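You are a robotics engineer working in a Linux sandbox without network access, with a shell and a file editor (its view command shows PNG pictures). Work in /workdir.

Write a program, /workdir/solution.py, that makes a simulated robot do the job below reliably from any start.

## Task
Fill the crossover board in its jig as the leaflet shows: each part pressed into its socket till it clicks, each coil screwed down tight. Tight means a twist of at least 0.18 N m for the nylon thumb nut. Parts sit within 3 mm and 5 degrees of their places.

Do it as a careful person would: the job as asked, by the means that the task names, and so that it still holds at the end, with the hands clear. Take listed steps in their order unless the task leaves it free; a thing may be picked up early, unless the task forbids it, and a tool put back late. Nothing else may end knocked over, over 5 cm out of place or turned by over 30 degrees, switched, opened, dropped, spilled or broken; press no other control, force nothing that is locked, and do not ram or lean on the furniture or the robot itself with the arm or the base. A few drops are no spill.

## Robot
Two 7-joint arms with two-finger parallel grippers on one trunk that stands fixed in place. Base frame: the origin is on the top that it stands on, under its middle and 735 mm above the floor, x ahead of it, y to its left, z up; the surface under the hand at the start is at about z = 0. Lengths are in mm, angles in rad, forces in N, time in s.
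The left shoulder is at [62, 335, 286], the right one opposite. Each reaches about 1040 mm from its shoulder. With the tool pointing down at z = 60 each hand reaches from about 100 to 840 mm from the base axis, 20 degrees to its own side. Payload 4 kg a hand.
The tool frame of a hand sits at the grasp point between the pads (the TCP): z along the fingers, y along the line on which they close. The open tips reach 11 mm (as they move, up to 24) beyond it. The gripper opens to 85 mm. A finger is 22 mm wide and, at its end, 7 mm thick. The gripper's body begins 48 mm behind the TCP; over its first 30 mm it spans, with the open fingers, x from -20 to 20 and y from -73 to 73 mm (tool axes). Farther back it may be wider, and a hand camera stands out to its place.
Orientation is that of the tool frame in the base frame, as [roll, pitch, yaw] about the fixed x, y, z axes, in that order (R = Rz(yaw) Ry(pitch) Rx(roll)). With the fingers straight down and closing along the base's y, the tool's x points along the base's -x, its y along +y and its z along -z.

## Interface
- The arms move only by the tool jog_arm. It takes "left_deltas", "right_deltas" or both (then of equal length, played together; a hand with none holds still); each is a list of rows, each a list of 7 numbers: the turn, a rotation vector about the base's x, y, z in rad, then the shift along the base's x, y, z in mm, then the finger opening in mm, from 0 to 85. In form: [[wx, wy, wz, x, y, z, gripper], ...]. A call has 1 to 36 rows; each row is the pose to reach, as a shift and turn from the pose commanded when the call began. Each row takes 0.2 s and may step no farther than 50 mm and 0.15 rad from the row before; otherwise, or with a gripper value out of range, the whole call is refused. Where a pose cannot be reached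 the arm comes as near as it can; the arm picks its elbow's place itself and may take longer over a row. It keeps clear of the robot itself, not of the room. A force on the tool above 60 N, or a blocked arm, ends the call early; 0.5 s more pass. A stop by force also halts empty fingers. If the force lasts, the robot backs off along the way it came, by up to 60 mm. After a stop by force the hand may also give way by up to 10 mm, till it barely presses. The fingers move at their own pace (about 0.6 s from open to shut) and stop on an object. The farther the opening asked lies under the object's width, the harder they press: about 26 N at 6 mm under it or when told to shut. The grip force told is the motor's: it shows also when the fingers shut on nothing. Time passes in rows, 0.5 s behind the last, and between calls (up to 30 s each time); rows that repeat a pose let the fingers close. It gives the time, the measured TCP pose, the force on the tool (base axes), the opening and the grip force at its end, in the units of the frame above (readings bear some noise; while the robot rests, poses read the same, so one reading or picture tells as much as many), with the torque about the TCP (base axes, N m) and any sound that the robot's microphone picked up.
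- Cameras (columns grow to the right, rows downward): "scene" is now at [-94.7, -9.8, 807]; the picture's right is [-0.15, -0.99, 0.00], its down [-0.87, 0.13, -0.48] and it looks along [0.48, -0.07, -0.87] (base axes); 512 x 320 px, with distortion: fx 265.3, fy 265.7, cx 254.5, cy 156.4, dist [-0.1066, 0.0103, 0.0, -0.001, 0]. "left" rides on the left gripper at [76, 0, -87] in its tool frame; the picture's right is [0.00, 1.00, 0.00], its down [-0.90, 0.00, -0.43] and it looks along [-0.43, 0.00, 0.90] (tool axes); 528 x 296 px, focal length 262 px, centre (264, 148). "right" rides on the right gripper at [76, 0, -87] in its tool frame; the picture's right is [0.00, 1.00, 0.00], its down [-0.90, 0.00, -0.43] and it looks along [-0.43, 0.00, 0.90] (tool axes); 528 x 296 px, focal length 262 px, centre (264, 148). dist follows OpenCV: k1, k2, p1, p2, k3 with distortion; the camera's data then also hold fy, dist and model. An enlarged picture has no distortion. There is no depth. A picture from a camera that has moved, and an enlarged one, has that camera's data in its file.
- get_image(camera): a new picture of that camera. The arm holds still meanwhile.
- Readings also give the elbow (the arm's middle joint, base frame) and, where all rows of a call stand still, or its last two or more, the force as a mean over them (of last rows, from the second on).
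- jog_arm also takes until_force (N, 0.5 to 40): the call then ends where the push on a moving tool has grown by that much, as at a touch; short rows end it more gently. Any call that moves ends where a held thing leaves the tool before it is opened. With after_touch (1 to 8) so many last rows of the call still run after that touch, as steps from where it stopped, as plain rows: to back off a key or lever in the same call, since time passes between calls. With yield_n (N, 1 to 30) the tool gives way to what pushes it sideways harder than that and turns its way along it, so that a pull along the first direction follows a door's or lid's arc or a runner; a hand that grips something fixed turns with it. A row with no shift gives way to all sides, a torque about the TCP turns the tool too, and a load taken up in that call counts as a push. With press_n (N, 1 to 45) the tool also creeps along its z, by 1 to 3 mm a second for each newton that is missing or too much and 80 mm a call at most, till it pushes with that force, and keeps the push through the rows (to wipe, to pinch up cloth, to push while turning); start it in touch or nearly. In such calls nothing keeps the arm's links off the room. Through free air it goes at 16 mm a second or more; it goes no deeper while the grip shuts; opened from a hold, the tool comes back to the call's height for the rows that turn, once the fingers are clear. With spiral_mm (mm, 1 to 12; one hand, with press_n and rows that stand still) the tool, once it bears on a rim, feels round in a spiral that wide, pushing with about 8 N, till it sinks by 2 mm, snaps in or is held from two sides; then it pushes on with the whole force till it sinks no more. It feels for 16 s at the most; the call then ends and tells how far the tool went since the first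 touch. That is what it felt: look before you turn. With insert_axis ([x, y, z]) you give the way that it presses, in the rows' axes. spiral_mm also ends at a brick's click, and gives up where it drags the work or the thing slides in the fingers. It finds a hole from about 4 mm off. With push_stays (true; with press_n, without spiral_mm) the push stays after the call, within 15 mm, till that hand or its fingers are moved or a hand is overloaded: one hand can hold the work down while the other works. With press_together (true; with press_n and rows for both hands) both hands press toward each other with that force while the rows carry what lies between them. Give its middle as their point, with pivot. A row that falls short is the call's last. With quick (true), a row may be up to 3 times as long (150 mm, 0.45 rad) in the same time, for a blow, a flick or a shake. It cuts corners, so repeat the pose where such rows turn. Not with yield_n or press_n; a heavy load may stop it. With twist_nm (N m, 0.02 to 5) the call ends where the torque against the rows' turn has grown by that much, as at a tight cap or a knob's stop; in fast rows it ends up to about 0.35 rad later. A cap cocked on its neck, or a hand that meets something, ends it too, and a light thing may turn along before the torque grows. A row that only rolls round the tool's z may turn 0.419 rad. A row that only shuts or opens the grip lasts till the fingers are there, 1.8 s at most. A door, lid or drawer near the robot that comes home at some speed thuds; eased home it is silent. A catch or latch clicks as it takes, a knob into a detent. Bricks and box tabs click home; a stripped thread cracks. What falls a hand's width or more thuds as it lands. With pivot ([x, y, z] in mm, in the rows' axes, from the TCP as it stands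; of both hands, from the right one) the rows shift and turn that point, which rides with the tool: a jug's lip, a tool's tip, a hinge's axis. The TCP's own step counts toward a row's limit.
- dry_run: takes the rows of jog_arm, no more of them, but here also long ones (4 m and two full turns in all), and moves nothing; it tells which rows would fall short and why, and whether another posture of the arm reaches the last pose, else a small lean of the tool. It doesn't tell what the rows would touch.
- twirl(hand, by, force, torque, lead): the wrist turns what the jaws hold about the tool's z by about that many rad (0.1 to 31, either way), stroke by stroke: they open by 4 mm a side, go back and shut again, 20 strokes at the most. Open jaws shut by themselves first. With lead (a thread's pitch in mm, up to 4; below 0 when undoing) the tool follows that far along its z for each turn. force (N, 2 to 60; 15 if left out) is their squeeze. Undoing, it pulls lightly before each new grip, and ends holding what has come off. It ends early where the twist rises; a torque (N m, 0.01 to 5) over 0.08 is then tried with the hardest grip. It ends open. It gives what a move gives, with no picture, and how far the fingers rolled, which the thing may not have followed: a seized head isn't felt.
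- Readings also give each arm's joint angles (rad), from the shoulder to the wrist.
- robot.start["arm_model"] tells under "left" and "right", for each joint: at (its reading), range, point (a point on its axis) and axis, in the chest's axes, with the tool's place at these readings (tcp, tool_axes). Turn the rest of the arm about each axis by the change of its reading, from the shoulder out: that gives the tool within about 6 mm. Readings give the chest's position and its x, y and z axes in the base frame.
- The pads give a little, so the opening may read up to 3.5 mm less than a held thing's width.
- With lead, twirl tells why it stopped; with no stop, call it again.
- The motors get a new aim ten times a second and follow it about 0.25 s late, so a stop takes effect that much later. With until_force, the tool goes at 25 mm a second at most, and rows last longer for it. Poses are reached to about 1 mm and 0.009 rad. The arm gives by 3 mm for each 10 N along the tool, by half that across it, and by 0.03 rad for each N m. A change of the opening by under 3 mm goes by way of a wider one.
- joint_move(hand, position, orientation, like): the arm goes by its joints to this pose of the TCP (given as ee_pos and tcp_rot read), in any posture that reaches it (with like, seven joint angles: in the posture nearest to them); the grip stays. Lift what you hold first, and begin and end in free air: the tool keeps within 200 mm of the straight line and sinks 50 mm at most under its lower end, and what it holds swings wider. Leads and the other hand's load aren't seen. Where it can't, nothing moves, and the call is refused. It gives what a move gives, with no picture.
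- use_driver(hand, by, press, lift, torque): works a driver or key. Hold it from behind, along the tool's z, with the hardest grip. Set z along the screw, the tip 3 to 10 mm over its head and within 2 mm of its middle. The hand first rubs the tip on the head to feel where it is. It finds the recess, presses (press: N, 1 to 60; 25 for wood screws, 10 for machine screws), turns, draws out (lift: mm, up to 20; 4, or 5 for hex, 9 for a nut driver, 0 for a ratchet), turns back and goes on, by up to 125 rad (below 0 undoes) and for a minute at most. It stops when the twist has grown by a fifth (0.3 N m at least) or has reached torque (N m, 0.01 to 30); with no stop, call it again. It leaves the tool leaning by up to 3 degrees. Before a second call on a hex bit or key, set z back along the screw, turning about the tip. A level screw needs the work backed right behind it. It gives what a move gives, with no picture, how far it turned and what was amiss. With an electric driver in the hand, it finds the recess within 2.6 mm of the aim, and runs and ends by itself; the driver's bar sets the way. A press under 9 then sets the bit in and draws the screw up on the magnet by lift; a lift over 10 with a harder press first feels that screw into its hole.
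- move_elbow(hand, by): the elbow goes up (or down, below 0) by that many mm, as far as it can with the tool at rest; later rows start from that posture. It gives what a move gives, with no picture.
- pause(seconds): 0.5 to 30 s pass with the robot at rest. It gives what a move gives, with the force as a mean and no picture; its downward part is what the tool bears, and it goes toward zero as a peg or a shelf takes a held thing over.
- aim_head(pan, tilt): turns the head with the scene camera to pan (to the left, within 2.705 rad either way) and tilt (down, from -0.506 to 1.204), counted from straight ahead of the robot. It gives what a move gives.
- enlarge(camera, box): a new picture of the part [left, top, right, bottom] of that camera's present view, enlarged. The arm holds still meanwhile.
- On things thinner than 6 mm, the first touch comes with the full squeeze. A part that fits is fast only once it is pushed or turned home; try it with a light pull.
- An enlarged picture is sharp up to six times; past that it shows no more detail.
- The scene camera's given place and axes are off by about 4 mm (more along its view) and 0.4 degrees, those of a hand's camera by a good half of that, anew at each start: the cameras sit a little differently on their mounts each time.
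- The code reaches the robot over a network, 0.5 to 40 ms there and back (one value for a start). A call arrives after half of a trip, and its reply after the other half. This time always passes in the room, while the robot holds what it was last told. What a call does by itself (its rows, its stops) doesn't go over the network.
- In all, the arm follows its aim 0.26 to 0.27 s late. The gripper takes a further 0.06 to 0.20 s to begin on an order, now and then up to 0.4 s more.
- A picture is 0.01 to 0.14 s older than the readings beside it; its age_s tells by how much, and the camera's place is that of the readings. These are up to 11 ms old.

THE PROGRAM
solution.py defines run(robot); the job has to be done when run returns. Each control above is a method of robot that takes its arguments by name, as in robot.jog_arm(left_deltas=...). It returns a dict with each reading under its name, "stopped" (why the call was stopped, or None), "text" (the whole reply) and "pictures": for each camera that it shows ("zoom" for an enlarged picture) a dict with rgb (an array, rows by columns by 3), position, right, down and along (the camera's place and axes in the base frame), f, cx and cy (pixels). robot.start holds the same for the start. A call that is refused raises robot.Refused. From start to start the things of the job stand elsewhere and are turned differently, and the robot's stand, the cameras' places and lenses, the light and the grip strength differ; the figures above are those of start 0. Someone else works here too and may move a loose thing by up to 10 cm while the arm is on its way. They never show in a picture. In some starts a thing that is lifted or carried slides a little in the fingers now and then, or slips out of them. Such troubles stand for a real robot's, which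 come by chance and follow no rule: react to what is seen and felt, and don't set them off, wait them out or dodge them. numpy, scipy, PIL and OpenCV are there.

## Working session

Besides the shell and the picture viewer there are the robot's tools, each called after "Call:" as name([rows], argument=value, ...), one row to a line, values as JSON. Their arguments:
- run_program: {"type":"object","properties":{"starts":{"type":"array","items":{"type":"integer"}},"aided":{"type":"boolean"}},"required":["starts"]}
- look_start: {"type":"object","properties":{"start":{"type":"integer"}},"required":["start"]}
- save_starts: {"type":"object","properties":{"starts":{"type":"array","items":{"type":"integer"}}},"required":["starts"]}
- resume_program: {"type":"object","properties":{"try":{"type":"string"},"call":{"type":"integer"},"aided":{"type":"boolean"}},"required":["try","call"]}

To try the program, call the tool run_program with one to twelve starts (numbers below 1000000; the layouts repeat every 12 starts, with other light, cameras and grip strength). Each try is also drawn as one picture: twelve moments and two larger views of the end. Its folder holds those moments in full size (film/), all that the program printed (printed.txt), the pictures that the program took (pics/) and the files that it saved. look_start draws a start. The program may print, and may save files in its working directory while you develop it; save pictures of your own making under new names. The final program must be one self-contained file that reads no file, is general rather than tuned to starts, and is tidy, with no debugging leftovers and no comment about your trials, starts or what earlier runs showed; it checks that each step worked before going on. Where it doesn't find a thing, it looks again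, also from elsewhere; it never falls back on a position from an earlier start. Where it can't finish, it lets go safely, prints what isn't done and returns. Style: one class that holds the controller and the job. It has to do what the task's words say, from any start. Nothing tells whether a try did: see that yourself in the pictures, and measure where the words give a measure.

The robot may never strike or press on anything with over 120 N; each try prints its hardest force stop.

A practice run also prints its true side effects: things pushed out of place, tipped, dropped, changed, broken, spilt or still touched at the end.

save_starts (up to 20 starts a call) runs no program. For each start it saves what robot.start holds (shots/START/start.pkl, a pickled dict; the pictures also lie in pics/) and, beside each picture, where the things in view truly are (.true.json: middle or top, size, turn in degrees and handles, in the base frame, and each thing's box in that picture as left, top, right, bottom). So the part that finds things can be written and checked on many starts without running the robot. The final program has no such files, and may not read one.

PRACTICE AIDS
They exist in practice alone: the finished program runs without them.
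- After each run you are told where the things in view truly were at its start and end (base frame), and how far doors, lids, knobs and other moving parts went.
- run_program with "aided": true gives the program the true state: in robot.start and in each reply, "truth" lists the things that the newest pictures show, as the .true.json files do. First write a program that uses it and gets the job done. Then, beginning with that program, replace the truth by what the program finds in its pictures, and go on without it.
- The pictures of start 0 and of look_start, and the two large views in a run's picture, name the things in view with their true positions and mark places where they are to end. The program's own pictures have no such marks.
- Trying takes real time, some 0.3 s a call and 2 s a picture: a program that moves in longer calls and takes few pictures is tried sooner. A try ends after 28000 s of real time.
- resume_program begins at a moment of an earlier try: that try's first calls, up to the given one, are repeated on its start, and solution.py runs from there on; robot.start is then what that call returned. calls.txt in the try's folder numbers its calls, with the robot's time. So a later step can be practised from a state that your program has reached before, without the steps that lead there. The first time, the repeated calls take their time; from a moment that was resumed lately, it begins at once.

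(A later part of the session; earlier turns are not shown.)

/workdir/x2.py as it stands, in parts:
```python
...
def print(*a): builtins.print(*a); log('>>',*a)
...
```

```bash
cd /workdir; cat src/00_head.py src/27_scene.py; ls runs | tail -14; cat runs/run027_start84/printed.txt
```

```text
"""Fill the crossover board: coils onto their studs, thumb nuts tight, then the plug-in parts.

The plug-in parts lie on their sides. One hand picks a part up, the other takes it over by its top
end, and presses it into its socket. Things are measured by fitting their edges in enlarged pictures
of the hand cameras, which are first calibrated on the rings of the sockets.

Lengths are in mm and poses are 4 x 4 matrices. A part's frame sits in the middle of its body, with
x along its row of pins and z from the pins to its top. The board's frame sits on top of its middle
socket, with x toward the studs.
"""
from bisect import bisect_left
from contextlib import suppress
from functools import lru_cache
from itertools import islice, product
from types import SimpleNamespace as Record

import cv2
import numpy as np
from scipy.optimize import least_squares, minimize
from scipy.spatial.transform import Rotation

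HANDS = ("left", "right")
DEG = np.pi / 180
X, Y, Z = np.eye(3)


def kind_of_part(colour, size, pitch=0.0, bore=0.0, is_round=False, takes_wires=False):
    return Record(colour=colour, half=np.array(size) / 2, pitch=pitch, bore=bore, is_round=is_round, takes_wires=takes_wires)


KINDS = {
    "large coil": kind_of_part("coil", (55.8, 55.8, 24), bore=7.4, is_round=True),
    "medium coil": kind_of_part("coil", (45.8, 45.8, 20), bore=7.4, is_round=True),
    "small coil": kind_of_part("coil", (35.8, 35.8, 17), bore=7.4, is_round=True),
    "thumb nut": kind_of_part("white", (23.6, 23.6, 14), bore=6.6, is_round=True),
    "resistor": kind_of_part("white", (30, 11, 16), pitch=21),
    "red capacitor": kind_of_part("red", (26, 11, 20), pitch=18),
    "yellow capacitor": kind_of_part("yellow", (32, 18, 28), pitch=24),
    "blue capacitor": kind_of_part("blue", (20, 20, 34), pitch=8, is_round=True),
    "fuse": kind_of_part("orange", (20, 9, 16), pitch=13),
    "grey terminal block": kind_of_part("grey", (21, 14, 17), pitch=10.5, takes_wires=True),
    "green terminal block": kind_of_part("green", (21, 14, 17), pitch=10.5, takes_wires=True),
    "rack": kind_of_part("wood", (110, 210, 12)),
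    "carton": kind_of_part("wood", (158, 239, 80)),
}
# A nut is a dished wheel on a narrower boss: radius and height of the wheel's two rims, and the depth of the dish.
NUT_RIMS, NUT_DISH = ((11.45, 7.0), (11.7, -3.5)), 1.2
PIN_LENGTH = 6.0
LIMB_RADIUS = 54.0
# Turned farther inward than this, an arm would reach round the pole that carries the head.
POLE_BEARING = 1.9
HAND_CAMERA = np.array([[0, -0.9018, -0.4321, 76], [1, 0, 0, 0], [0, -0.4321, 0.9018, -87], [0, 0, 0, 1]])

# How far a hand comes in along its fingers, and the wrist's stroke on a nut (rad).
APPROACH = 55.0
STROKE = 4.4
# The fingers are told to close this far under a part's width.
SQUEEZE = 9.0
# The twists (N m) tried on a nut in turn, for fingers that slip on it; all are over the 0.18 that is asked for.
NUT_TORQUES = (0.3, 0.27, 0.24, 0.24, 0.24)
# The play of each open finger beside a part, the room then wanted round the hand, and what that choice costs.
GRIP_PLAYS = ((5, 3, 0), (3, 2, 0.8), (2, 1, 2))

# The leaflet: each stud's coil and place, and in their order the parts with their sockets (x, y, turn).
STUDS = (("large coil", 57, 88), ("medium coil", 57, 0), ("small coil", 57, -85))
SOCKETS = (
    ("resistor", 0, 76, 0), ("resistor", 0, 0, 0), ("resistor", 0, -38, 0),
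    ("red capacitor", -48, 66, 90), ("red capacitor", -48, -66, 90),
    ("yellow capacitor", 0, 38, 0), ("yellow capacitor", 0, -76, 0),
    ("blue capacitor", 0, 114, 0), ("blue capacitor", 0, -114, 0),
    ("fuse", -48, 22, 90),
    ("green terminal block", -48, 110, 90), ("grey terminal block", -48, -22, 90), ("grey terminal block", -48, -110, 90),
)
SOCKET_HEIGHT = 7.0
SOCKET_LEVEL = 20.8
STUD_EXCESS = 10.0
THREAD_LENGTH = 6.7
BENCH_HALF_WIDTH = 590.0

# The corners of the tent that the leaflet forms, over the middle of its footprint.
LEAFLET = np.array([(x, y, z) for x, z in ((-96, 0), (96, 0), (61, 257)) for y in (-211, 211)], float)

# Ranges of hue and saturation, once the table has its usual tint.
TABLE_TINT = np.float32([0.95, 1.0, 1.05])
HUES = {"red": (340, 8, 0.5, 1), "orange": (8, 33, 0.62, 1), "yellow": (40, 68, 0.62, 1), "green": (95, 158, 0.35, 1),
        "teal": (162, 200, 0.4, 1), "blue": (202, 250, 0.55, 1), "wood": (12, 48, 0.2, 0.95)}



# ---------------------------------------------------------------- the board and what stands round it

def board_solids(T):
    """The board with its sockets and studs, and the cleats of its jig."""
    floor, face = -SOCKET_LEVEL, -SOCKET_HEIGHT
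    solids = [block((-74, 94), (-139, 139), (floor, face), T)]
    for (outer, inward), side in product(((-87, 1), (107, -1)), (1, -1)):
        solids += [block((outer, outer + 40 * inward), (139 * side, 152 * side), (floor, floor + 9), T),
                   block((outer, outer + 13 * inward), (112 * side, 152 * side), (floor, floor + 9), T)]
    for name, x, y, angle in SOCKETS:
        length, width = KINDS[name].pitch / 2 + 4.5, KINDS[name].half[1].clip(4, 6)
        solids.append(block((-length, length), (-width, width), (face, 0), T @ pose((x, y, 0), turn(2, angle * DEG))))
    for name, x, y in STUDS:
        solids.append(block((x - 3, x + 3), (y - 3, y + 3), (face, face + 2 * KINDS[name].half[2] + STUD_EXCESS), T, True))
    return solids


def leaflet_solids(T):
    """The two leaves of the tent that the leaflet forms; none while its pose isn't known."""
    if T is None:
        return []
    front, back, ridge = LEAFLET[::2]
    return [solid(T @ pose((foot + ridge) * [0.5, 0, 0.5], axes(ridge - foot, X)), (3, -foot[1], np.linalg.norm(ridge - foot) / 2))
            for foot in (front, back)]


def find_board(plan):
    """The board's rough pose, or None."""
    teal = colour_map(plan, "teal")
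    for patch in patches_of(teal > 0.5, 25000):
        middle, angle = patch_place(plan, patch, SOCKET_LEVEL - SOCKET_HEIGHT)
        corners = np.array(list(product((-70, 90), (-135, 135), [-SOCKET_HEIGHT])), float)
        return fit_silhouette(plan, corners, 2 * np.float32(patch) - 1, middle + [-10, 0, SOCKET_HEIGHT], [angle])
    return None


def find_leaflet(plan, covered):
    """The leaflet's pose, or None: it is the large bright patch beyond the board."""
    value = plan.rgb.min(-1)
    free = plan.seen & ~covered
    bright = (value > np.sqrt(np.prod(np.percentile(value[free], (55, 98))))) & free
    bright = cv2.morphologyEx(bright.astype(np.uint8), cv2.MORPH_OPEN, np.ones((3, 3)))
    for patch in patches_of(cv2.morphologyEx(bright, cv2.MORPH_CLOSE, np.ones((13, 13))), 25000):
        rows, columns = np.nonzero(patch)
        if rows.min() < 10:
            filled = cv2.fillConvexPoly(np.zeros(patch.shape, np.float32), cv2.convexHull(np.c_[columns, rows]), 1)
            low = rows > rows.max() - 50
            foot = on_level(plan, (np.mean(np.percentile(columns[low], (1, 99))), rows.max()), 0)
            return fit_silhouette(plan, LEAFLET, (2 * filled - 1) * free, foot + [96, 0, 0], [-0.1, 0.1])
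    return None


def find_wooden(plan, covered):
    """The racks and cartons in a plan view, each with the evidence for it."""
    wood = cv2.morphologyEx(colour_map(plan, "wood") * (plan.seen & ~covered), cv2.MORPH_CLOSE, np.ones((9, 9)))
    depth = cv2.distanceTransform(np.pad(wood > 0.5, 1).astype(np.uint8), cv2.DIST_L2, 3)[1:-1, 1:-1]
    found = []
    for u, v in peaks_of(cv2.GaussianBlur(depth, (0, 0), 9), 30, 130):
        name = "carton" if depth[v, u] > 66 else "rack"
        height = KINDS[name].half[2]
        middle = np.r_[on_level(plan, (u, v), 1.4 * height)[:2], height]
        if any(distance_to(part_solids(kept.name, kept.T), middle) < 20 for kept in found):
            continue
        coarse, fine = (window(plan, middle, 270, scale) for scale in (0.5, 1))
        poses = pose(middle, turn(2, np.arange(-45, 46, 3) * DEG))
        fits = [judge(name, [fine], lying_fit(name, [fine], T, (6, 5, 4, 3, 2, 1.5)))
                for T in rough_fits(name, [coarse], poses, grid_of(64, 4), 3, 3)]
        best = max(fits, key=lambda fit: fit.score)
        if best.edges > (0.42 if name == "carton" else 0.55) and best.colour > 0.4:
            found.append(Record(name=name, T=best.T, score=best.score))
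    return found


def ring_places():
    return np.vstack([placed(pose((x, y, 0), turn(2, angle * DEG)), np.outer((-0.5, 0.5), KINDS[name].pitch * X))
                      for name, x, y, angle in SOCKETS])


def find_rings(view, board):
    """The pixels of the sockets' gold rings, near where the board's rough pose puts them; nan if not seen."""
    rings, scale, corner = ring_places(), 4, np.array([-90, -160])
    grid = np.stack(np.meshgrid(*(c + np.arange(n * scale) / scale for c, n in zip(corner, (140, 320))), [0]), -1)
    points = placed(board, grid.reshape(-1, 3)).reshape(grid.shape[:2] + (3,))
    gold = cv2.remap(view.rgb @ np.float32([0.5, 0.5, -0.7]), project(view, points).astype(np.float32), None, cv2.INTER_CUBIC)
    radius = np.hypot(*np.meshgrid(*[np.arange(-13, 14) / scale] * 2))
    match = cv2.matchTemplate(gold, np.float32(np.exp(-((radius - 1.9) / 0.7) ** 2)), cv2.TM_CCOEFF_NORMED)
    match = np.pad(match, 13)
    loose, reach, best = cv2.dilate(np.maximum(match, 0) ** 2, np.ones((7, 7))), 22 * scale, (0, None)
    for angle in np.arange(-3, 3.1, 0.5) * DEG:
        at = np.rint(((rings @ turn(2, angle).T)[:, :2] - corner) * scale).astype(int)
        total = sum(loose[v - reach:v + reach, u - reach:u + reach] for u, v in at)
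        _, score, _, shift = cv2.minMaxLoc(cv2.blur(total, (5, 5)))
        best = max(best, (score, at + shift - reach), key=lambda pair: pair[0])
    pixels = np.full((len(rings), 2), np.nan)
    for k, (u, v) in enumerate(best[1] if best[0] > 4 else ()):
        _, score, _, (i, j) = cv2.minMaxLoc(match[v - 7:v + 8, u - 7:u + 8])
        if score > 0.6 and 0 < min(i, j) and max(i, j) < 14:
            u, v = u + i - 7, v + j - 7
            fine = [(a - c) / (2 * (a + c - 2 * b)) for a, b, c in (match[v, u - 1:u + 2], match[v - 1:v + 2, u])]
            pixels[k] = project(view, placed(board, [np.r_[corner + np.add((u, v), fine) / scale, 0]]))[0]
    pixels[hidden(view.blinds, placed(board, rings), view.T[:3, 3], 4)] = np.nan
    return pixels


def nudged(T, v):
    """A pose shifted by v[:3] and turned by v[3:] thousandths of a rad, in its own frame."""
    return T @ pose(v[:3], spin(v[3:] / 1000))


def calibrate(sightings, board):
    """The board's pose and how each camera is off its given place, from sightings (camera, view, ring pixels)."""
    cameras, rings = sorted({camera for camera, _, _ in sightings}), ring_places()
    board = pose(np.r_[board[:2, 3], SOCKET_LEVEL], board[:3, :3])
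    spread = np.vstack([[30, 30, 0.15, 1, 1, 50]] + [[3, 3, 3, 5, 5, 5]] * len(cameras) + [[0.12] * 3 + [0.5] * 3] * len(sightings))

    def misses(x):
        x, result = x.reshape(-1, 6), [x / spread.ravel()]
        points = placed(nudged(board, x[0]), rings)
        for (camera, view, pixels), jitter in zip(sightings, x[1 + len(cameras):]):
            T = nudged(nudged(view.T, x[1 + cameras.index(camera)]), jitter)
            result.append(np.nan_to_num(project(Record(T=T, f=view.f, centre=view.centre), points) - pixels).ravel() / 0.08)
        return np.concatenate(result)

    x = np.zeros(spread.size)
    for loss in ("linear", "soft_l1"):
        x = least_squares(misses, x, loss=loss, f_scale=2, x_scale=spread.ravel(), ftol=1e-4).x
    x = x.reshape(-1, 6)
    return nudged(board, x[0]), {camera: nudged(np.eye(4), v) for camera, v in zip(cameras, x[1:])}
026_start74
026_start75
027_start76
027_start77
027_start78
027_start79
027_start80
027_start81
027_start82
027_start83
027_start84
027_start85
027_start86
027_start87cat: runs/run027_start84/printed.txt: No such file or directory
```

```bash
cd /workdir; ls runs/027_start84; cat runs/027_start84/printed.txt; sed -n 372,420p runs/027_start84/calls.txt | cut -c1-330; cat src/54_plan.py
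```

```text
calls.txt
film
film.png
pics
printed.txt
solution.py
Trouble at 921 s: the thumb nut doesn't get tight.
Giving up a step: no thumb nut is to be found.
Trouble at 2285 s: the fuse slipped out of the left hand.
Trouble at 2626 s: the grey terminal block slipped out of the left hand.
Not done: the thumb nut at [ 57. -85.] on the board.
372 840.1 s jog_arm
373 840.1 s dry_run
374 842.7 s jog_arm
375 843.7 s pause
376 843.8 s enlarge
377 845.0 s jog_arm
378 845.9 s jog_arm
379 846.9 s jog_arm
380 847.8 s jog_arm
381 850.1 s jog_arm
382 851.1 s jog_arm
383 852.0 s jog_arm
384 852.9 s jog_arm
385 853.9 s jog_arm
386 854.8 s jog_arm
387 863.6 s jog_arm
388 871.8 s jog_arm
389 880.2 s jog_arm
390 888.6 s jog_arm
391 896.8 s jog_arm
392 905.1 s jog_arm
393 913.7 s jog_arm
394 914.4 s jog_arm
395 915.3 s jog_arm
396 916.2 s jog_arm
397 917.1 s jog_arm
398 918.1 s jog_arm
399 920.7 s twirl
400 923.4 s jog_arm
401 923.6 s dry_run
402 927.5 s jog_arm
403 928.5 s pause
404 928.5 s enlarge
405 928.6 s dry_run
406 930.7 s jog_arm
407 932.2 s move_elbow
408 933.2 s pause
409 933.2 s enlarge
410 933.5 s dry_run
411 935.6 s jog_arm
412 936.6 s pause
413 936.6 s enlarge
414 936.7 s dry_run
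415 938.2 s jog_arm
416 939.2 s pause
417 939.2 s enlarge
418 945.0 s dry_run
419 947.5 s jog_arm
420 948.5 s pause

    # ------------------------------------------------------------ planning

    def free_grips(self, hand, thing, dislike, source=grips_on):
        """The grips on a thing that this hand can take and lift, the best first. dislike adds a cost to each."""
        arm, solids = self.arms[hand], self.obstacles(thing) + self.resting_solids(other(hand))
        poses, widths, costs = source(thing.name, thing.T)
        q, strain = posture(arm, poses)
        strain += 0.4 * posture(arm, shifted(poses, -APPROACH * poses[:, :3, 2]))[1] + 0.12 * np.abs(q[:, 6])
        for T in self.failed_grips:
            strain += 1.2 * ((np.linalg.norm(poses[:, :3, 3] - T[:3, 3], axis=1) < 15) & (poses[:, :3, 0] @ T[:3, 0] > 0.96))
        plays, margins, extras = np.array(GRIP_PLAYS).T
        costs = (costs + strain + dislike(thing.name, inverse(thing.T) @ poses))[:, None] + extras
        order = np.argsort(costs, axis=None)[:np.isfinite(costs).sum()]
        near = [s for s in solids if distance_to([s], thing.place) < 90]
        body = np.vstack([skin(s, 9) for s in part_solids(thing.name, thing.T)])
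        touching, blocked = min(clearance(near, body, floor=-99).min(), 1), {}
        for k, option in zip(*np.unravel_index(order, costs.shape)):
            T, width, turned = poses[k], widths[k], poses[k, :3, :3].tobytes()
            opening = round(width + 2 * plays[option])
            if blocked.get(turned, 0) > 12 or clearance(near, placed(T, hand_skin(opening)[0]), 4, -3).min() < margins[option]:
                continue
            way_in = min(self.room(hand, backed(T, [0, 12, 28, APPROACH]), solids, opening), self.room(hand, T, solids, round(width)))
            if way_in < margins[option] or self.limb_room(hand, q[k], solids) < 10:
                blocked[turned] = blocked.get(turned, 0) + (1 if way_in > -12 else 5)
                continue
            for way in sorted((Z, -T[:3, 2]), key=lambda way: -clearance(near, body + 14 * way, 4).min()):
                lifts = np.outer([5, 14, 28, 45], way)
                if (clearance(near, body + lifts[:, None]).min() > touching - 1.5
                        and np.isfinite(posture(arm, shifted(T, lifts[-1]))[1])
                        and self.room(hand, shifted(T, lifts), solids, round(width)) >= margins[option]):
                    yield Record(hand=hand, T=inverse(thing.T) @ T, width=width, opening=opening, lift=lifts[-1],
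                                 least=width if source is grips_on else 2 * KINDS[thing.name].half.min(), cost=costs[k, option])
                    break

    def seating(self, hand, name, grip, target, margin=1.5):
        """The easiest free tool pose at which a grip (in the part's frame) has the part at its target, or None."""
        kind, arm, solids = KINDS[name], self.arms[hand], self.obstacles() + self.resting_solids(other(hand))
        turns = turn(2, np.arange(0, 360, 15 if kind.bore else 180) * DEG)
        parts = target @ pose(R=np.vstack([turns, turns @ turn(0, np.pi)]) if kind.bore else turns)
        poses = parts @ grip.T
        q, cost = posture(arm, poses)
        cost += 0.3 * posture(arm, shifted(poses, 45 * Z))[1] + 0.15 * np.abs(q[:, 6])
        cost[poses[:, 2, 2] > (-0.99 if name == "thumb nut" else -0.3)] = np.inf
        for k in np.argsort(cost)[:np.isfinite(cost).sum()]:
            T = shifted(poses[k], 3 * Z)
            ways = np.vstack([shifted(T, np.outer([0, 20, 45], Z)), backed(T, [15, 30, 50])])
            if self.room(hand, ways, solids, round(grip.width + 7)) > margin and self.limb_room(hand, q[k], solids) > 10:
                return Record(T=poses[k], part=parts[k], cost=cost[k])
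        return None

    def meeting(self, hand, giver, taker):
        """The easiest free pose of the part for a handover from this hand, or None."""
        parts, solids = meeting_poses(hand, giver.T, taker.T), self.obstacles()
        hands, grips = (hand, other(hand)), (giver, taker)
        postures = [posture(self.arms[h], parts @ grip.T) for h, grip in zip(hands, grips)]
        over_board = distance_to(board_solids(self.board)[:1], parts[:, :3, 3] * [1, 1, 0]) < 40
        cost = sum(strain + 0.05 * np.abs(q[:, 6]) for q, strain in postures) + parts[:, 2, 3] / 120 + 0.5 * over_board
        for k in np.argsort(cost)[:min(250, np.isfinite(cost).sum())]:
            ways = [parts[k] @ np.vstack([backed(giver.T, [0, 70]), inspection_poses(giver.T)]),
                    parts[k] @ backed(taker.T, [0, APPROACH])]
            limbs = [limb_solids(forward(self.arms[h], q[k])[0]) for h, (q, _) in zip(hands, postures)]
            if all(self.room(h, way, solids + limb, 50) > 12 and self.limb_room(h, q[k], solids + limb) > 20
                   and posture(self.arms[h], way)[1].max() < 2
                   for h, way, limb, (q, _) in zip(hands, ways, limbs[::-1], postures)):
                return Record(T=parts[k], cost=cost[k])
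        return None

    def handover_plan(self, hand, name, giver, takers, target, margin=1.5):
        """Which of these grips the other hand takes the part over with, and where, so that it can seat it; or None."""
        plans = []
        for taker in takers[:2]:
            seat = self.seating(other(hand), name, taker, target, margin)
            meeting = seat and self.meeting(hand, giver, taker)
            if meeting:
                plans.append(Record(taker=taker, T=meeting.T, cost=taker.cost + seat.cost + 0.5 * meeting.cost - 2))
        return min(plans, key=lambda plan: plan.cost, default=None)

    def grip_to_finish(self, hand, thing, target):
        """The best grip of this hand from which the thing gets to its target without being put down, or None."""
        best, tried, name = None, {}, thing.name
        from_above = target @ pose(28 * Z, turn(2, np.array([0, np.pi])) @ axes(-Z, X))
        if not KINDS[name].bore and np.isinf(posture(self.arms[other(hand)], from_above)[1]).all():
            return None
        for grip in islice(self.free_grips(hand, thing, hopeless), 600):
            if best and grip.cost > best.cost - best.sequel + 0.8 or sum(tried.values()) > 14:
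                break
            turned = np.round(grip.T[:3, :3], 2).tobytes()
            if tried.get(turned, 0) > (0 if KINDS[name].bore else 1):
                continue
            takers = [] if KINDS[name].bore else takeovers(name, grip.T, grip.width)
            if not KINDS[name].bore and not takers:
                continue
            tried[turned] = tried.get(turned, 0) + 1
            sequel = self.handover_plan(hand, name, grip, takers, target) if takers else self.seating(hand, name, grip, target)
            if sequel and (best is None or grip.cost + sequel.cost < best.cost):
                best, grip.sequel, grip.cost = grip, sequel.cost, grip.cost + sequel.cost
        return best

    def grip_to_move(self, thing, source):
        """The best grip for putting a thing somewhere else, or None."""
        grips = [grip for hand in HANDS for grip in islice(self.free_grips(hand, thing, unhandy, source), 1)]
        return min(grips, key=lambda grip: grip.cost, default=None)

    def parking_place(self, hand):
        """The tool's and the load's pose for putting it down in the open, so that it can be mounted from there."""
        name, grip, arm = self.load[hand].name, self.present_grip(hand), self.arms[hand]
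        solids = self.obstacles() + self.resting_solids(other(hand))
        level = pose(R=axes(resting_side(name, grip.T), grip.T[:3, 1]).T)
        points = [skin(s, 5) for s in part_solids(name)] + [placed(grip.T, hand_skin(round(grip.width + 16))[0])]
        level = shifted(level, -placed(level, np.vstack(points))[:, 2].min() * Z)
        places = placed(self.board, [(x, y, -SOCKET_LEVEL) for x in range(-220, 200, 15) for y in range(-420, 421, 15)]) * [1, 1, 0]
        places = places[self.in_the_open(places)]
        reach = np.array([np.linalg.norm((places - a.shoulder)[:, :2], axis=1) for a in self.arms.values()])
        cost = (np.maximum(np.abs(reach - 470) - 150, 0).sum(0) / 60 + np.linalg.norm(places - self.tool(hand)[:3, 3], axis=1) / 500
                - np.minimum(distance_to(solids, places + 4 * Z), 80) / 12 - openness(solids, places + 4 * Z) / 30)
        best = np.argsort(cost)[:60]
        parts = (pose(places[best, None], turn(2, np.arange(0, 360, 20) * DEG)) @ level).reshape(-1, 4, 4)
        q, strain = posture(arm, parts @ grip.T)
        cost = np.repeat(cost[best], 18) + strain + posture(arm, shifted(parts @ grip.T, 40 * Z))[1] + 0.2 * np.abs(q[:, 6])
        target, choices = next((T for kind, T in self.to_do if kind == name), None), []
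        for k in np.argsort(cost)[:np.isfinite(cost).sum()]:
            T, thing = parts[k] @ grip.T, measured_part(name, parts[k])
            if any(gap(part, parts[k])[0] < 40 and gap(part, parts[k])[1] < 1 for _, part in choices):
                continue
            if self.is_free(hand, backed(T, [0, APPROACH]), solids, round(grip.width + 16), 2):
                choices.append((T, parts[k]))
                if target is None or not can_lay_flat(name, grip.T) or any(self.grip_to_finish(h, thing, target) for h in HANDS):
                    return choices[-1]
                if len(choices) == 5:
                    break
        if not choices:
            raise RuntimeError(f"there is no free spot for the {name}")
        return choices[0]
```

```bash
cd /workdir; cat src/28_parts.py src/25_colour.py; cat x2.py; cat t51.py
```

```text
# ---------------------------------------------------------------- measuring a loose part

def names_for(colour):
    """The parts that a spot of this colour may be."""
    alike = ("white", "grey") if colour in ("white", "grey") else (colour,)
    return [name for name, kind in KINDS.items() if kind.colour in alike]


def measured_part(name, T, failures=0):
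    """What is kept of a part. A spot is kept in the same way, but has no name and no pose."""
    return Record(name=name, T=T, colour=KINDS[name].colour, place=T[:3, 3], strength=2, failures=failures)


def extent(name, way):
    """How far a part's body reaches from its middle along directions in its own frame."""
    kind, way = KINDS[name], np.abs(way)
    return np.hypot(way[..., 0], way[..., 1]) * kind.half[0] + way[..., 2] * kind.half[2] if kind.is_round else way @ kind.half


def resting_turns(name):
    """The ways in which a part can rest on a level surface."""
    kind, side, yaws = KINDS[name], turn(0, 90 * DEG), turn(2, np.arange(0, 360, 6) * DEG)
    if kind.bore:
        return [np.eye(3)[None], yaws[:30] @ side]
    if kind.is_round:
        return [np.vstack([yaws @ side @ turn(2, roll * DEG) for roll in (0, 60, 120)]), yaws[:30:3] @ side @ side]
    return [yaws @ side, yaws[:30] @ side @ side, yaws @ turn(1, 90 * DEG)]


def leaning_turns(name):
    """Turns that cover the ways in which a part can lean on something."""
    kind, side = KINDS[name], turn(0, 90 * DEG)
    leans = spin(np.vstack([tilt * DEG * turn(2, np.arange(0, 360, 360 / count) * DEG) @ X
                            for tilt, count in ((14, 6), (30, 12), (46, 16))]))
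    if kind.bore:
        return leans
    if kind.is_round:
        return np.array([turn(2, yaw * DEG) @ turn(0, tilt * DEG)
                         for yaw in range(0, 360, 10) for tilt in (0, 25, 45, 60, 75, 105, 120, 135)])
    return (turn(2, np.arange(0, 360, 12) * DEG)[:, None] @ np.vstack([leans @ side, np.eye(3)[None]])).reshape(-1, 3, 3)


def lowest(name, T):
    return T[2, 3] - extent(name, T[2, :3])


def free_fit(name, views, T, reaches=(3.5, 3, 2.5, 2, 1.5, 1.2, 0.9, 0.6, 0.5, 0.4)):
    """A fine fit that may tilt and rise, but not sink into the table."""
    T = fine_fit(name, views, T, (T, stiffness_of(np.eye(3), (5, 5, 5), (20, 20, 20))), reaches)
    if lowest(name, T) < -0.2:
        T = shifted(T, -lowest(name, T) * Z)
        T = fine_fit(name, views, T, (T, stiffness_of(np.eye(3), (5, 5, 0.03), (3, 3, 20))), reaches[-4:])
    return judge(name, views, T)


def best_of(fits):
    return max(fits, key=lambda fit: fit.score)


def rather(fit, rival):
    """A fit, unless its less likely rival explains the views clearly better."""
    return rival if rival.score > fit.score + 0.12 * abs(fit.score) + 4 else fit


def polished(name, views, fit):
    """The best of the level fits right round this one."""
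    close = [window(view, fit.T[:3, 3], KINDS[name].half.max() + 16, 4) for view in views]
    poses = pose(fit.T[:3, 3], turn(2, np.arange(-4, 5) * DEG) @ fit.T[:3, :3])
    fits = [judge(name, views, lying_fit(name, views, T, (0.7, 0.5, 0.4)))
            for T in rough_fits(name, close, poses, grid_of(2.4, 0.4), 0.3, 3)]
    return best_of([fit] + fits)


def measure(name, views, place, levels=(0,), taken=()):
    """The pose of a part near a place that explains the views best, if it rests on one of these levels."""
    coarse, fits = [window(view, place, KINDS[name].half.max() + 36, 2.2) for view in views], []
    shifts = grid_of(18, 1.5)
    shifts = shifts[(np.linalg.norm(shifts, axis=1) < 20) & ((distance_to(taken, place + shifts) > 3) | ~shifts.any(1))]
    for level, turns in product(levels, resting_turns(name)):
        poses = pose(np.r_[place[:2], level + extent(name, turns[0, 2])], turns)
        fits += [judge(name, views, lying_fit(name, views, T))
                 for T in rough_fits(name, coarse, poses, shifts, 1.0, 4 if len(turns) > 1 and not fits else 1)]
    fit = best_of(polished(name, views, fit) for fit in sorted(fits, key=lambda fit: -fit.score)[:2])
    if fit.quality < 0.08 and fit.colour < 0.5:
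        return fit
    poses = pose(np.r_[fit.T[:2, 3], max(levels) + KINDS[name].half.min()], leaning_turns(name))
    shifts = grid_of(7.5, 2.5, np.arange(min(levels) - max(levels), 12, 3.5))
    starts = [fit.T] + (rough_fits(name, coarse, poses, shifts, 1.6, 8) if fit.quality < 0.72 else [])
    return rather(fit, best_of(free_fit(name, views, T) for T in starts))


def identify(views, spot, levels, taken):
    """The parts that the views seem to show at a spot, apart from the solids already taken."""
    names, parts = names_for(spot.colour), []
    for name, kind in KINDS.items():
        if kind.colour in HUES and kind.colour != "wood" and name not in names:
            if sample(colour_map(views[0], kind.colour), project(views[0], spot.place + grid_of(12, 3))[None]).mean() > 0.25:
                names.append(name)
    for fit in sorted((measure(name, views, spot.place, levels, taken) for name in names), key=lambda fit: -fit.score):
        body = part_solids(fit.name, fit.T)[0]
        is_plausible = fit.quality > 0.27 and fit.score > 26 and fit.colour > 0.25
        if is_plausible and distance_to(taken, np.vstack([skin(body, 6), fit.T[None, :3, 3]])).min() > -3:
            parts.append(fit)
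            taken = [*taken, body]
    return parts


def measure_held(name, views, tool, T):
    """A held part's pose. It may have slid and turned between the pads, and a round one may have its pins elsewhere."""
    kind, R = KINDS[name], tool[:3, :3]
    stiffness = stiffness_of(R, (4, 0.1, 4), (0.4, 10, 0.4))
    if kind.is_round:
        stiffness[3:, 3:] = stiffness_of(axes(T[:3, 2], R[:, 1]), (1, 1, 1), (10, 0.4 if kind.bore else 1, 25))[3:, 3:]
    close = [window(view, T[:3, 3], kind.half.max() + 22, 3.5) for view in views]
    poses = pose(T[:3, 3], spin(np.arange(-30, 31, 3)[:, None] * DEG * R[:, 1]) @ T[:3, :3])
    slid = rough_fits(name, close, poses, grid_of(9, 0.75)[:, [0, 2, 1]] @ R.T, 0.5, 4)

    def fitted(start, reaches=(0.9, 0.7, 0.5, 0.4, 0.3)):
        return judge(name, views, fine_fit(name, views, start, (start, stiffness), reaches))

    near = [fitted(P) for P in slid if gap(P, T)[0] < 2.5 and gap(P, T)[1] < 0.1]
    fit = best_of([fitted(T), fitted(T, (2, 1.5, 1.2, 0.9, 0.6, 0.4, 0.3)), *near])
    fit = rather(fit, best_of(map(fitted, slid)))
    if kind.is_round and kind.pitch:
        rolls = turn(2, np.arange(0, 180, 10) * DEG)
        for turns, lead in ((rolls, 1), (turn(0, np.pi) @ rolls, 5)):
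            turned = best_of(judge(name, views, P) for P in fit.T @ pose(R=turns))
            fit = fitted(turned.T) if turned.score > fit.score + lead else fit
    return fit


# ---------------------------------------------------------------- finding things by their colours

def new_view(rgb, f, centre, T, blinds=()):
    return Record(rgb=rgb, f=f, centre=np.array(centre, float), T=T, blinds=list(blinds), tensor=None, colours=None)


def plan_view(views, x, y, level, scale=1.0):
    """Views taken from one place, joined and redrawn as if the camera looked straight down."""
    eye = views[0].T[:3, 3]
    plan = new_view(None, scale * (eye[2] - level), scale * np.array([y[1] - eye[1], x[1] - eye[0]]),
                    pose(eye, axes(-Z, -Y)), views[0].blinds)
    points = on_level(plan, np.stack(np.meshgrid(*(np.arange(int(scale * np.ptp(r))) for r in (y, x))), -1), level)
    points = points.astype(np.float32)
    rgb, depth = np.zeros(points.shape, np.float32), np.zeros(points.shape[:2], np.float32)
    for view in views:
        pixels = project(view, points)
        inside = np.minimum(pixels, np.array(view.rgb.shape[1::-1]) - 1 - pixels).min(-1)
        shrink = pixels_per_mm(view, points.mean((0, 1))) / scale
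        tile = sample(cv2.GaussianBlur(view.rgb, (0, 0), max(0.1, 0.4 * (shrink - 1))), pixels).astype(np.float32) + 1
        shared = (inside > 2) & (depth > 2)
        if shared.sum() > 500:
            tile *= np.median(rgb[shared] / tile[shared], axis=0)
        rgb[inside > depth] = tile[inside > depth]
        depth = np.maximum(depth, inside)
    plan.rgb, plan.seen = np.clip(rgb, 0, 255).astype(np.uint8), depth > 1
    plan.rgb[~plan.seen] = np.median(plan.rgb[plan.seen], axis=0) if plan.seen.any() else 100
    return plan


def silhouette(view, solids):
    """The pixels that these solids cover."""
    mask = np.zeros(view.rgb.shape[:2], np.uint8)
    for s in solids:
        points = skin(s, s.half[0] / 2 if s.is_round else 2 * s.half.max())
        points = points[(points - view.T[:3, 3]) @ view.T[:3, 2] > 10]
        if len(points) > 2:
            pixels = np.clip(project(view, points), -20000, 20000)
            cv2.fillConvexPoly(mask, cv2.convexHull(np.rint(pixels).astype(np.int32)), 1)
    return mask > 0


def colour_map(view, colour):
    """Where a picture has a colour, from 0 to 1. White, grey and black are told against the table."""
    if view.colours is None:
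        rgb = cv2.GaussianBlur(view.rgb.astype(np.float32) / 255, (0, 0), 0.7) + 0.004
        hue, saturation, value = cv2.split(cv2.cvtColor(rgb, cv2.COLOR_RGB2HSV))
        plain = (saturation < 0.35) & (value > 0.05) & ~silhouette(view, view.blinds)
        table = np.median(rgb[plain], axis=0) if plain.mean() > 0.05 else np.full(3, 0.4, np.float32)
        hue, saturation, value = cv2.split(cv2.cvtColor(rgb * (table.mean() / table * TABLE_TINT) ** 0.8, cv2.COLOR_RGB2HSV))
        step = max(1, round(4 * view.f / abs(view.T[2, 3])))
        coarse = np.where(plain, np.maximum(value, 0.5 * table.max()), table.max())[::step, ::step]
        ground = cv2.medianBlur(np.clip(coarse * 255, 1, 255).astype(np.uint8), 29) / np.float32(255)
        light = value / cv2.resize(ground, value.shape[::-1])
        maps = {name: ((hue - low) % 360 < (high - low) % 360) & (least < saturation) & (saturation <= most) & (light > 0.22)
                for name, (low, high, least, most) in HUES.items()}
        maps["white"] = (saturation < 0.25) & (value > np.minimum(1.5 * value / light, 0.95))
        maps["black"] = (saturation * light < 0.25) * np.clip(3 - 5 * light, 0, 1)
        maps["table"] = (saturation < 0.3) & (light > 0.35) & (light < 1.25)
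        maps["coil"] = np.maximum(maps["black"], maps["orange"])
        maps["grey"] = (saturation < 0.25) * np.clip(3 * light - 2.2, 0, 1)
        view.colours = {name: (255 * np.float32(m)).astype(np.uint8) for name, m in maps.items()}
    return view.colours[colour] / np.float32(255)


def peaks_of(image, least, apart):
    """The pixels of an image's local maxima, the highest first."""
    rows, columns = np.nonzero((image >= cv2.dilate(image, np.ones((5, 5)))) & (image > least))
    found = []
    for k in np.argsort(-image[rows, columns]):
        if all(np.hypot(columns[k] - u, rows[k] - v) > apart for u, v in found):
            found.append((columns[k], rows[k]))
    return found


def enclosure(plan, free, near, far):
    """From how many sides sharp edges, between two distances away, face each pixel."""
    tensor, total = cv2.resize(edge_tensor(plan), None, fx=0.5, fy=0.5, interpolation=cv2.INTER_AREA), 0
    free = cv2.resize(cv2.erode(free.astype(np.uint8), np.ones((5, 5))), tensor.shape[1::-1])
    offsets = 2 * np.stack(np.meshgrid(*[np.arange(-(far // 2) - 1, far // 2 + 2)] * 2), -1)
    for normal in turn(2, np.arange(6) * 30 * DEG)[:, :2, 0].astype(np.float32):
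        edges = cv2.GaussianBlur(np.clip(edge_strength(tensor, normal) - 0.25, 0, 1), (0, 0), 0.7)
        edges = np.where(free, edges, 0.45).astype(np.float32)
        for way in (normal, -normal):
            out, across = offsets @ way, offsets @ [way[1], -way[0]]
            ray = ((near <= out) & (out <= far) & (np.abs(across) < 3)).astype(np.uint8)
            total = total + cv2.dilate(edges, ray, borderType=cv2.BORDER_REPLICATE)
    return cv2.resize(cv2.GaussianBlur(total / 12, (0, 0), 1), plan.rgb.shape[1::-1])


def spots_in(plan, covered):
    """Spots of a part's size in a plan view at one pixel to the mm: colour, place and strength."""
    free, spots = plan.seen & ~covered, []
    taken = np.zeros(free.shape, np.uint8)
    small, large = enclosure(plan, free, 4, 19), enclosure(plan, free, 14, 36)
    for colour in ("black", "yellow", "blue", "red", "green", "orange", "white", "grey"):
        mask, coil = colour_map(plan, colour) * free * (taken == 0), colour == "black"
        strength = cv2.GaussianBlur(mask, (0, 0), 11 if coil else 5) * (large if coil else small)
        if colour == "grey":
            others = cv2.GaussianBlur(np.maximum(taken, colour_map(plan, "wood")), (0, 0), 7)
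            strength = small * np.clip(2 * cv2.GaussianBlur(mask, (0, 0), 4), 0, 1) * np.clip(1.1 - 2.2 * others, 0, 1)
        lone = cv2.blur(mask, (91, 91)) < (1 if colour == "grey" else 0.75 if coil else 0.3)
        for u, v in peaks_of(strength * lone, 0.55 if colour == "grey" else 0.4 if coil else 0.3, 34 if coil else 21):
            place = on_level(plan, (u, v), 20 if coil else 10)
            spots.append(Record(name=None, colour="coil" if coil else colour, place=place, strength=float(strength[v, u]), failures=0))
            own = colour_map(plan, "coil") + colour_map(plan, "wood") if coil else colour_map(plan, colour)
            own = cv2.dilate(cv2.morphologyEx((own > 0.5).astype(np.uint8), cv2.MORPH_CLOSE, np.ones((9, 9))), np.ones((5, 5)))
            taken |= cv2.circle(np.zeros_like(taken), (int(u), int(v)), 42 if coil else 24, 1, -1) & own
    return spots


def patches_of(mask, least):
    """The connected patches of a mask that have at least so many pixels, the largest first."""
    mask = cv2.morphologyEx(mask.astype(np.uint8), cv2.MORPH_CLOSE, np.ones((7, 7)))
    _, labels, stats, _ = cv2.connectedComponentsWithStats(cv2.morphologyEx(mask, cv2.MORPH_OPEN, np.ones((9, 9))))
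    return [labels == k for k in 1 + np.argsort(-stats[1:, cv2.CC_STAT_AREA]) if stats[k, cv2.CC_STAT_AREA] >= least]


def fit_silhouette(plan, corners, evidence, place, angles):
    """The pose on the table at which a convex body with these corners covers the most evidence."""
    sums = np.pad(np.cumsum(evidence, axis=1), ((0, 0), (1, 0))).astype(np.float32)
    rows = np.arange(len(sums), dtype=float)

    def standing(v):
        return pose((v[0], v[1], place[2]), turn(2, v[2] / 150))

    def lack(v):
        hull = cv2.convexHull(project(plan, placed(standing(v), corners)).astype(np.float32))[:, 0]
        a, b = hull, np.roll(hull, 1, axis=0)
        share = (rows[:, None] - a[:, 1]) / (b[:, 1] - a[:, 1] + 1e-6)
        cross = np.where((share >= 0) & (share <= 1), a[:, 0] + share * (b[:, 0] - a[:, 0]), np.nan)
        hit = np.isfinite(cross).any(1)
        if not hit.any():
            return 0.0
        ends = np.stack([np.nanmin(cross[hit], 1), np.nanmax(cross[hit], 1)], 1) + 0.5
        return -float(np.diff(sample(sums, np.stack([ends, rows[hit, None] + 0 * ends], -1))).sum())

    starts = [np.array([place[0], place[1], 150 * angle]) for angle in angles]
    fits = [minimize(lack, v, method="Nelder-Mead", options=dict(initial_simplex=v + 20 * np.eye(4, 3), xatol=0.3, fatol=5))
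            for v in starts]
    return standing(min(fits, key=lambda fit: fit.fun).x)


def patch_place(plan, patch, level):
    """The middle of a patch, and the direction across its longer side."""
    middle, size, angle = cv2.minAreaRect(np.argwhere(patch)[:, ::-1].astype(np.float32))
    angle = -(angle + 90 * (size[0] < size[1])) * DEG
    return on_level(plan, middle, level), (angle + np.pi / 2) % np.pi - np.pi / 2


import pickle, time, traceback, resource, os, builtins
np.set_printoptions(precision=2,suppress=True,linewidth=200)
LOG=open('log.txt','w',buffering=1)
def log(*a): builtins.print(*a,file=LOG)
def print(*a): builtins.print(*a); log('>>',*a)
def pack(v): return dict(png=cv2.imencode('.png',v.rgb)[1],f=v.f,centre=v.centre,T=v.T,blinds=[(s.T,s.half,s.is_round) for s in v.blinds])
def dump(tag,views,**k): pickle.dump(dict(k,views=[pack(v) for v in views]),open(f"d{J.now['time']:06.1f}_{tag}.pkl",'wb'))
def delta(A,B): D=inverse(A)@B; return f"d{D[:3,3]} r{spin_of(D[:3,:3])/DEG}"
def fs(f): return f"{f.name} q{f.quality:.2f} s{f.score:.0f} c{f.colour:.2f} w{f.seen:.0f}"
_mh,_id,_judge=measure_held,identify,judge
def measure_held(name,views,tool,T,*a):
    f=_mh(name,views,tool,T,*a); log('    held',fs(f),len(views),'vs prior (tool)',tool[:3,:3].T@(f.T-T)[:3,3],tool[:3,:3].T@spin_of(f.T[:3,:3]@T[:3,:3].T)/DEG,J.err(f)); dump('held',views,name=name,tool=tool,prior=T,T=f.T,truth=J.truth); return f
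def identify(views,spot,levels,taken):
    F=_id(views,spot,levels,taken); log(f"  {J.now['time']:.0f} examine",spot.colour,spot.place.round(),levels,[fs(f)+f' {f.T[:3,3].round(1)} up{f.T[2,:3].round(1)}' for f in F])
    if spot.failures or not F or min(f.quality for f in F)<.5: dump('exam',views,spot=vars(spot),fits=[vars(f) for f in F],levels=levels,truth=J.truth)
    return F
class Dbg(Job):
    t0=time.time(); counts={}; truth=None; n=0; lastviews=[]
    def err(self,f):
        if not self.truth: return ''
        c=placed(f.T,[(0,0,-3 if KINDS[f.name].pitch else 0)])[0]; d=min((c-t['centre'] for t in self.truth if 'centre' in t),key=np.linalg.norm,default=np.full(3,99))
        return f'ERR{d}' if np.linalg.norm(d)<15 else ''
    def call(self,control,**a):
        t=time.time(); s0=self.now['time']; Dbg.n+=1
        try: r=super().call(control,**a)
        finally: c=self.counts.setdefault(control,[0,0,0]); c[0]+=1; c[1]+=time.time()-t; c[2]+=self.now['time']-s0
        extra=[x for x in r['text'].split('\n') if x and not x.startswith(('left','right','time','chest','head','truth','stops so far'))] if control in('jog_arm','twirl','joint_move','move_elbow') else []
        opts={k:v for k,v in a.items() if not k.endswith('deltas')}
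        if extra or control in('joint_move','twirl') or 'press_n' in a:
            h=a.get('hand') or [k[:-7] for k in a if k.endswith('deltas')][0]
            log(f"    {self.now['time']:.0f} #{Dbg.n} {control} {h} {opts if control!='joint_move' else ''} F{r[h+'_contact_force']} p{r[h+'_ee_pos']} op{r[h+'_opening']}",[e[:170] for e in extra])
        t=r.get('truth')
        if t: Dbg.truth=t['things'] if isinstance(t,dict) else t
        return r
    def travel(self,hand,goal):
        try: return super().travel(hand,goal)
        except RuntimeError as e:
            if 'free way' in str(e): pickle.dump(dict({k:v for k,v in vars(self).items() if k not in('robot','now')},now={k:v for k,v in self.now.items() if k!='pictures'},args=(hand,goal)),open(f'way{self.now["time"]:04.0f}.pkl','wb'))
            raise
    def close_up(self,*a):
        v=super().close_up(*a); Dbg.lastviews=Dbg.lastviews[-1:]+[v]; return v
    def pick_up(self,t,g):
        T=t.T; name=t.name; log(f"  {self.now['time']:.0f} #{Dbg.n} pick {name} {g.hand} {t.place.round()} c{g.cost:.1f} tilt{np.degrees(np.arccos(-(T@g.T)[2,2])):.0f} play{(g.opening-g.width)/2:.0f} {'XYZ'[np.abs(g.T[:3,1]).argmax()]} grip{g.T[:3,3]} z{g.T[:3,2]}")
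        try: super().pick_up(t,g)
        except RuntimeError: dump('pick',Dbg.lastviews[-1:],name=name,T=T,truth=self.truth); raise
    def come_in(self,h,goal):
        try: super().come_in(h,goal)
        finally: log('    in',h,delta(goal,self.tool(h)))
    def close_on(self,h,l,w):
        try: super().close_on(h,l,w)
        finally: log('    closed',h,w,self.now[h+'_opening'],self.now[h+'_gripper_force'],self.now[h+'_contact_force'])
    def height_over(self,h,part):
        z=super().height_over(h,part); log('    height',delta(part,self.load_pose(h)),self.now[h+'_contact_force']); return z
    def has_slid(self,h):
        l=self.load[h]; s=super().has_slid(h); v=Dbg.lastviews[-1]; log('    slid',s,delta(l.seen_at,self.load_in_own_view(h,v)),'own-vs-all',delta(l.T,l.seen_at)); dump('hover',[v],name=l.name,T=self.load_pose(h),tool=self.tool(h),seen_at=l.seen_at,truth=self.truth); return s
    def stands_out(self,h,name,part):
        z=super().stands_out(h,name,part); log('    stands_out',z,self.err(Record(name=name,T=part))); dump('seat',Dbg.lastviews[-1:],name=name,T=part,truth=self.truth); return z
    def set_aside(self,h):
        log(f"  {self.now['time']:.0f} set_aside",h,self.load[h].name); super().set_aside(h); log('    at',self.things[-1].place)
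    def scan(self,p,*a):
        n=len(self.things); r=super().scan(p,*a); log(f"  {self.now['time']:.0f} scan",p.round(),[(t.colour,t.place[:2].round().tolist()) for t in self.things[n:]]); return r
    def note_spots(self,plan,p):
        cv2.imwrite(f'plan{self.now["time"]:04.0f}.jpg',plan.rgb[:,:,::-1]); return super().note_spots(plan,p)
    def save(self,tag): pickle.dump({k:v for k,v in vars(self).items() if k not in('robot','now')},open(tag,'wb'))
    def install(self,name,T):
        log(f"{self.now['time']:.0f} #{Dbg.n} real{time.time()-self.t0:.0f} INSTALL {name} {T[:3,3].round()}"); self.save(f'state{Dbg.n:04d}.pkl')
        try: super().install(name,T)
        except (RuntimeError,LookupError) as e:
            log('   ',[f.name for f in traceback.extract_tb(e.__traceback__)[1:]]); raise
        except Exception as e:
            log(traceback.format_exc()); raise RuntimeError(f'BUG {e!r}')
    def attempt(self,a,*b,tries=8): return super().attempt(a,*b,tries=min(tries,TRIES))
    def photos(self):
        for name,x,y,a in SOCKETS:
            if 'terminal' in name and any(t.name==name and abs(placed(inverse(self.board),[t.T[:3,3]])[0,1]-y)<5 for t in self.mounted):
                p=placed(self.board,[(x,y,8)])[0]; h=self.looking_hand(p,200,35); self.park(other(h)); V=[]
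                for sx in (-1,1): V.append(self.look(h,p,200,35,120,[Record(T=pose(p+200*unit(d))) for d in ((0,1,1.4),(0,-1,1.4),(-sx,0,1.4),(-sx,1,2),(-sx,-1,2),(0,0,1))]))
                dump('term',V,name=name,T=self.board@pose((x,y,8.5),turn(2,90*DEG)),truth=self.truth)
    def steps(self):
        S=super().steps(); return PICK(self,S)
TRIES=8
PHOTOS=False
def PICK(j,S): return S
def run(robot):
    global J
    J=Dbg(robot)
    try:
        J.run()
        if PHOTOS: J.photos()
    except Exception: print(traceback.format_exc())
    log({k:np.round(v).astype(int).tolist() for k,v in J.counts.items()}); print('sim',J.now['time'],'real',round(time.time()-J.t0),'cpu',round(time.process_time()),'MB',resource.getrusage(0).ru_maxrss//1000)
# python t51.py rundir cols t0 t1 : pictures taken in that time span
import cv2,numpy as np,glob,sys
d=sys.argv[1]; ims=[]; c=int(sys.argv[2]); t0,t1=map(float,sys.argv[3:5])
times=[float(l.split()[1]) for l in open(d+'/calls.txt') if 'enlarge' in l]
files=sorted(glob.glob(d+'/pics/*_zoom.png'),key=lambda f:int(f.split('/')[-1].split('_')[0])); print(len(times),len(files))
for t,f in zip(times,files):
    if t0<=t<=t1:
        im=cv2.imread(f); im=cv2.resize(im,(440,int(440*im.shape[0]/im.shape[1]))); im=cv2.copyMakeBorder(im,0,280-im.shape[0],0,0,0); cv2.putText(im,f'{t} '+f.split('/')[-1],(5,20),0,.6,(0,255,255),2); ims.append(im)
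while len(ims)%c: ims.append(0*ims[0])
cv2.imwrite('my/a.png',np.vstack([np.hstack(ims[i:i+c]) for i in range(0,len(ims),c)]))
```

```bash
cd /workdir
cat > probe.py <<'E'
import numpy as np
def run(robot):
    s=robot.start
    print(s['text'][:1500])
    for cam in ('left','right'):
        r=robot.enlarge(camera=cam,box=[164,130,364,242])
    r=robot.get_image(camera='scene')
    t=r.get('truth'); t=t['things'] if isinstance(t,dict) else t
    for x in t or []:
        if 'nut' in str(x.get('name')) or 'coil' in str(x.get('name')): print(x)
E
cp probe.py solution.py
```

```text
(no output)
```

Call:
resume_program(try="027_start84", call=381, aided=true)

```text
start 84: the program ran to its end; ended at 850 s after 3 calls; force stops 0; side effects: xo nut0 is still touched; picture: runs/028_start84/film.png
truly, at the start (base frame, mm): large copper coil middle [388.0, 143.0, 12.0], turned 136.0 degrees; medium copper coil middle [460.0, 303.0, 10.0], turned 170.0 degrees; small copper coil middle [428.0, 71.0, 9.0], turned 0.0 degrees; blue capacitor middle [144.0, -213.0, 10.0], turned -98.0 degrees; ceramic resistor middle [225.0, 277.0, 6.0], turned 73.0 degrees; yellow capacitor middle [202.0, -271.0, 9.0], turned 84.0 degrees; ceramic resistor middle [155.0, -81.0, 6.0], turned -53.0 degrees; ceramic resistor middle [151.0, -323.0, 6.0], turned 168.0 degrees; yellow capacitor middle [189.0, 143.0, 9.0], turned 177.0 degrees; blue capacitor middle [291.0, -328.0, 15.0], turned -87.0 degrees; green terminal block middle [424.0, -450.0, 7.0], turned 1.0 degrees; red capacitor middle [387.0, 299.0, 6.0], turned -113.0 degrees; plug-in fuse middle [190.0, -187.0, 5.0], turned 54.0 degrees; grey terminal block middle [468.0, -132.0, 7.0], turned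 -78.0 degrees; red capacitor middle [456.0, 193.0, 6.0], turned 89.0 degrees; grey terminal block middle [221.0, -105.0, 7.0], turned 95.0 degrees
truly, at the end (base frame, mm): large copper coil middle [372.0, -83.0, 26.0], turned 101.0 degrees; medium copper coil middle [373.0, -169.0, 24.0], turned 114.0 degrees; small copper coil middle [372.0, -255.0, 22.0], turned -25.0 degrees; blue capacitor middle [144.0, -213.0, 10.0], turned -98.0 degrees; ceramic resistor middle [225.0, 277.0, 6.0], turned 73.0 degrees; yellow capacitor middle [202.0, -271.0, 9.0], turned 84.0 degrees; ceramic resistor middle [155.0, -81.0, 6.0], turned -53.0 degrees; ceramic resistor middle [151.0, -323.0, 6.0], turned 168.0 degrees; yellow capacitor middle [189.0, 143.0, 9.0], turned 177.0 degrees; blue capacitor middle [292.0, -328.0, 15.0], turned -87.0 degrees; green terminal block middle [424.0, -450.0, 7.0], turned 1.0 degrees; red capacitor middle [387.0, 299.0, 6.0], turned -113.0 degrees; plug-in fuse middle [190.0, -187.0, 5.0], turned 54.0 degrees; grey terminal block middle [468.0, -132.0, 7.0], turned -78.0 degrees; red capacitor middle [456.0, 193.0, 6.0], turned 89.0 degrees; grey terminal block middle [221.0, -105.0, 7.0], turned 95.0 degrees
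time: 850.1
left_ee_pos: [224.0, 696.4, 299.3]
left_tcp_rot: [3.142, -0.002, 1.152]
left_contact_force: [0.4, 0.6, -0.9]
left_ft_torque: [-0.03, 0.01, 0.02]
left_opening: 38.2
left_gripper_force: 0.0
left_joint angles: [-0.789, 0.243, 0.469, 1.625, -0.113, 1.299, 0.124]
left_elbow: [130.9, 407.9, 692.7]
right_ee_pos: [374.1, -255.2, 62.0]
right_tcp_rot: [3.142, 0.014, 0.229]
right_contact_force: [-0.2, -0.1, 0.6]
right_ft_torque: [-0.01, -0.02, 0.01]
right_opening: 23.2
right_gripper_force: 21.1
right_joint angles: [0.209, 0.487, -0.024, 2.227, 0.028, 0.442, -0.028]
right_elbow: [257.5, -292.4, 656.8]
right joints allow a turn about the tool's z of: [4.363, -4.363]
chest position: [0.1, 0.0, 285.9]
chest axes: [[1.0, 0.0, 0.0], [0.0, 1.0, 0.0], [0.0, 0.0, 1.0]]
head pan, tilt: [-0.101, 1.1]
stopped in row 9 (right hand): the force on the tool changed by as much as was asked; the commanded pose now lies on the row's line, as far along as the tool got
{'name': 'large copper coil', 'centre': [372.0, -83.0, 26.0], 'size': [55.0, 55.0, 24.0], 'yaw': 101.0, 'tilt': 0, 'foot_top_z': [14.0, 38.0]}
{'name': 'medium copper coil', 'centre': [373.0, -169.0, 24.0], 'size': [45.0, 45.0, 20.0], 'yaw': 114.0, 'tilt': 0, 'foot_top_z': [14.0, 34.0]}
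{'name': 'small copper coil', 'centre': [372.0, -255.0, 22.0], 'size': [35.0, 35.0, 17.0], 'yaw': -25.0, 'tilt': 0, 'foot_top_z': [14.0, 31.0]}
```

```bash
cd /workdir; ls runs/028_start84/pics | tail -8; cat > probe.py <<'E'
import numpy as np
def run(robot):
    s=robot.start
    print([l for l in s['text'].split('\n') if not l.startswith(('left','chest','head'))])
    r=robot.enlarge(camera='right',box=[184,110,344,200])
    t=r.get('truth'); t=t['things'] if isinstance(t,dict) else t
    for x in t or []:
        if 'nut' in str(x.get('name')) or 'small' in str(x.get('name')): print(x)
E
cp probe.py solution.py
```

```text
428_zoom.json
428_zoom.png
429_zoom.json
429_zoom.png
430_scene.json
430_scene.png
```

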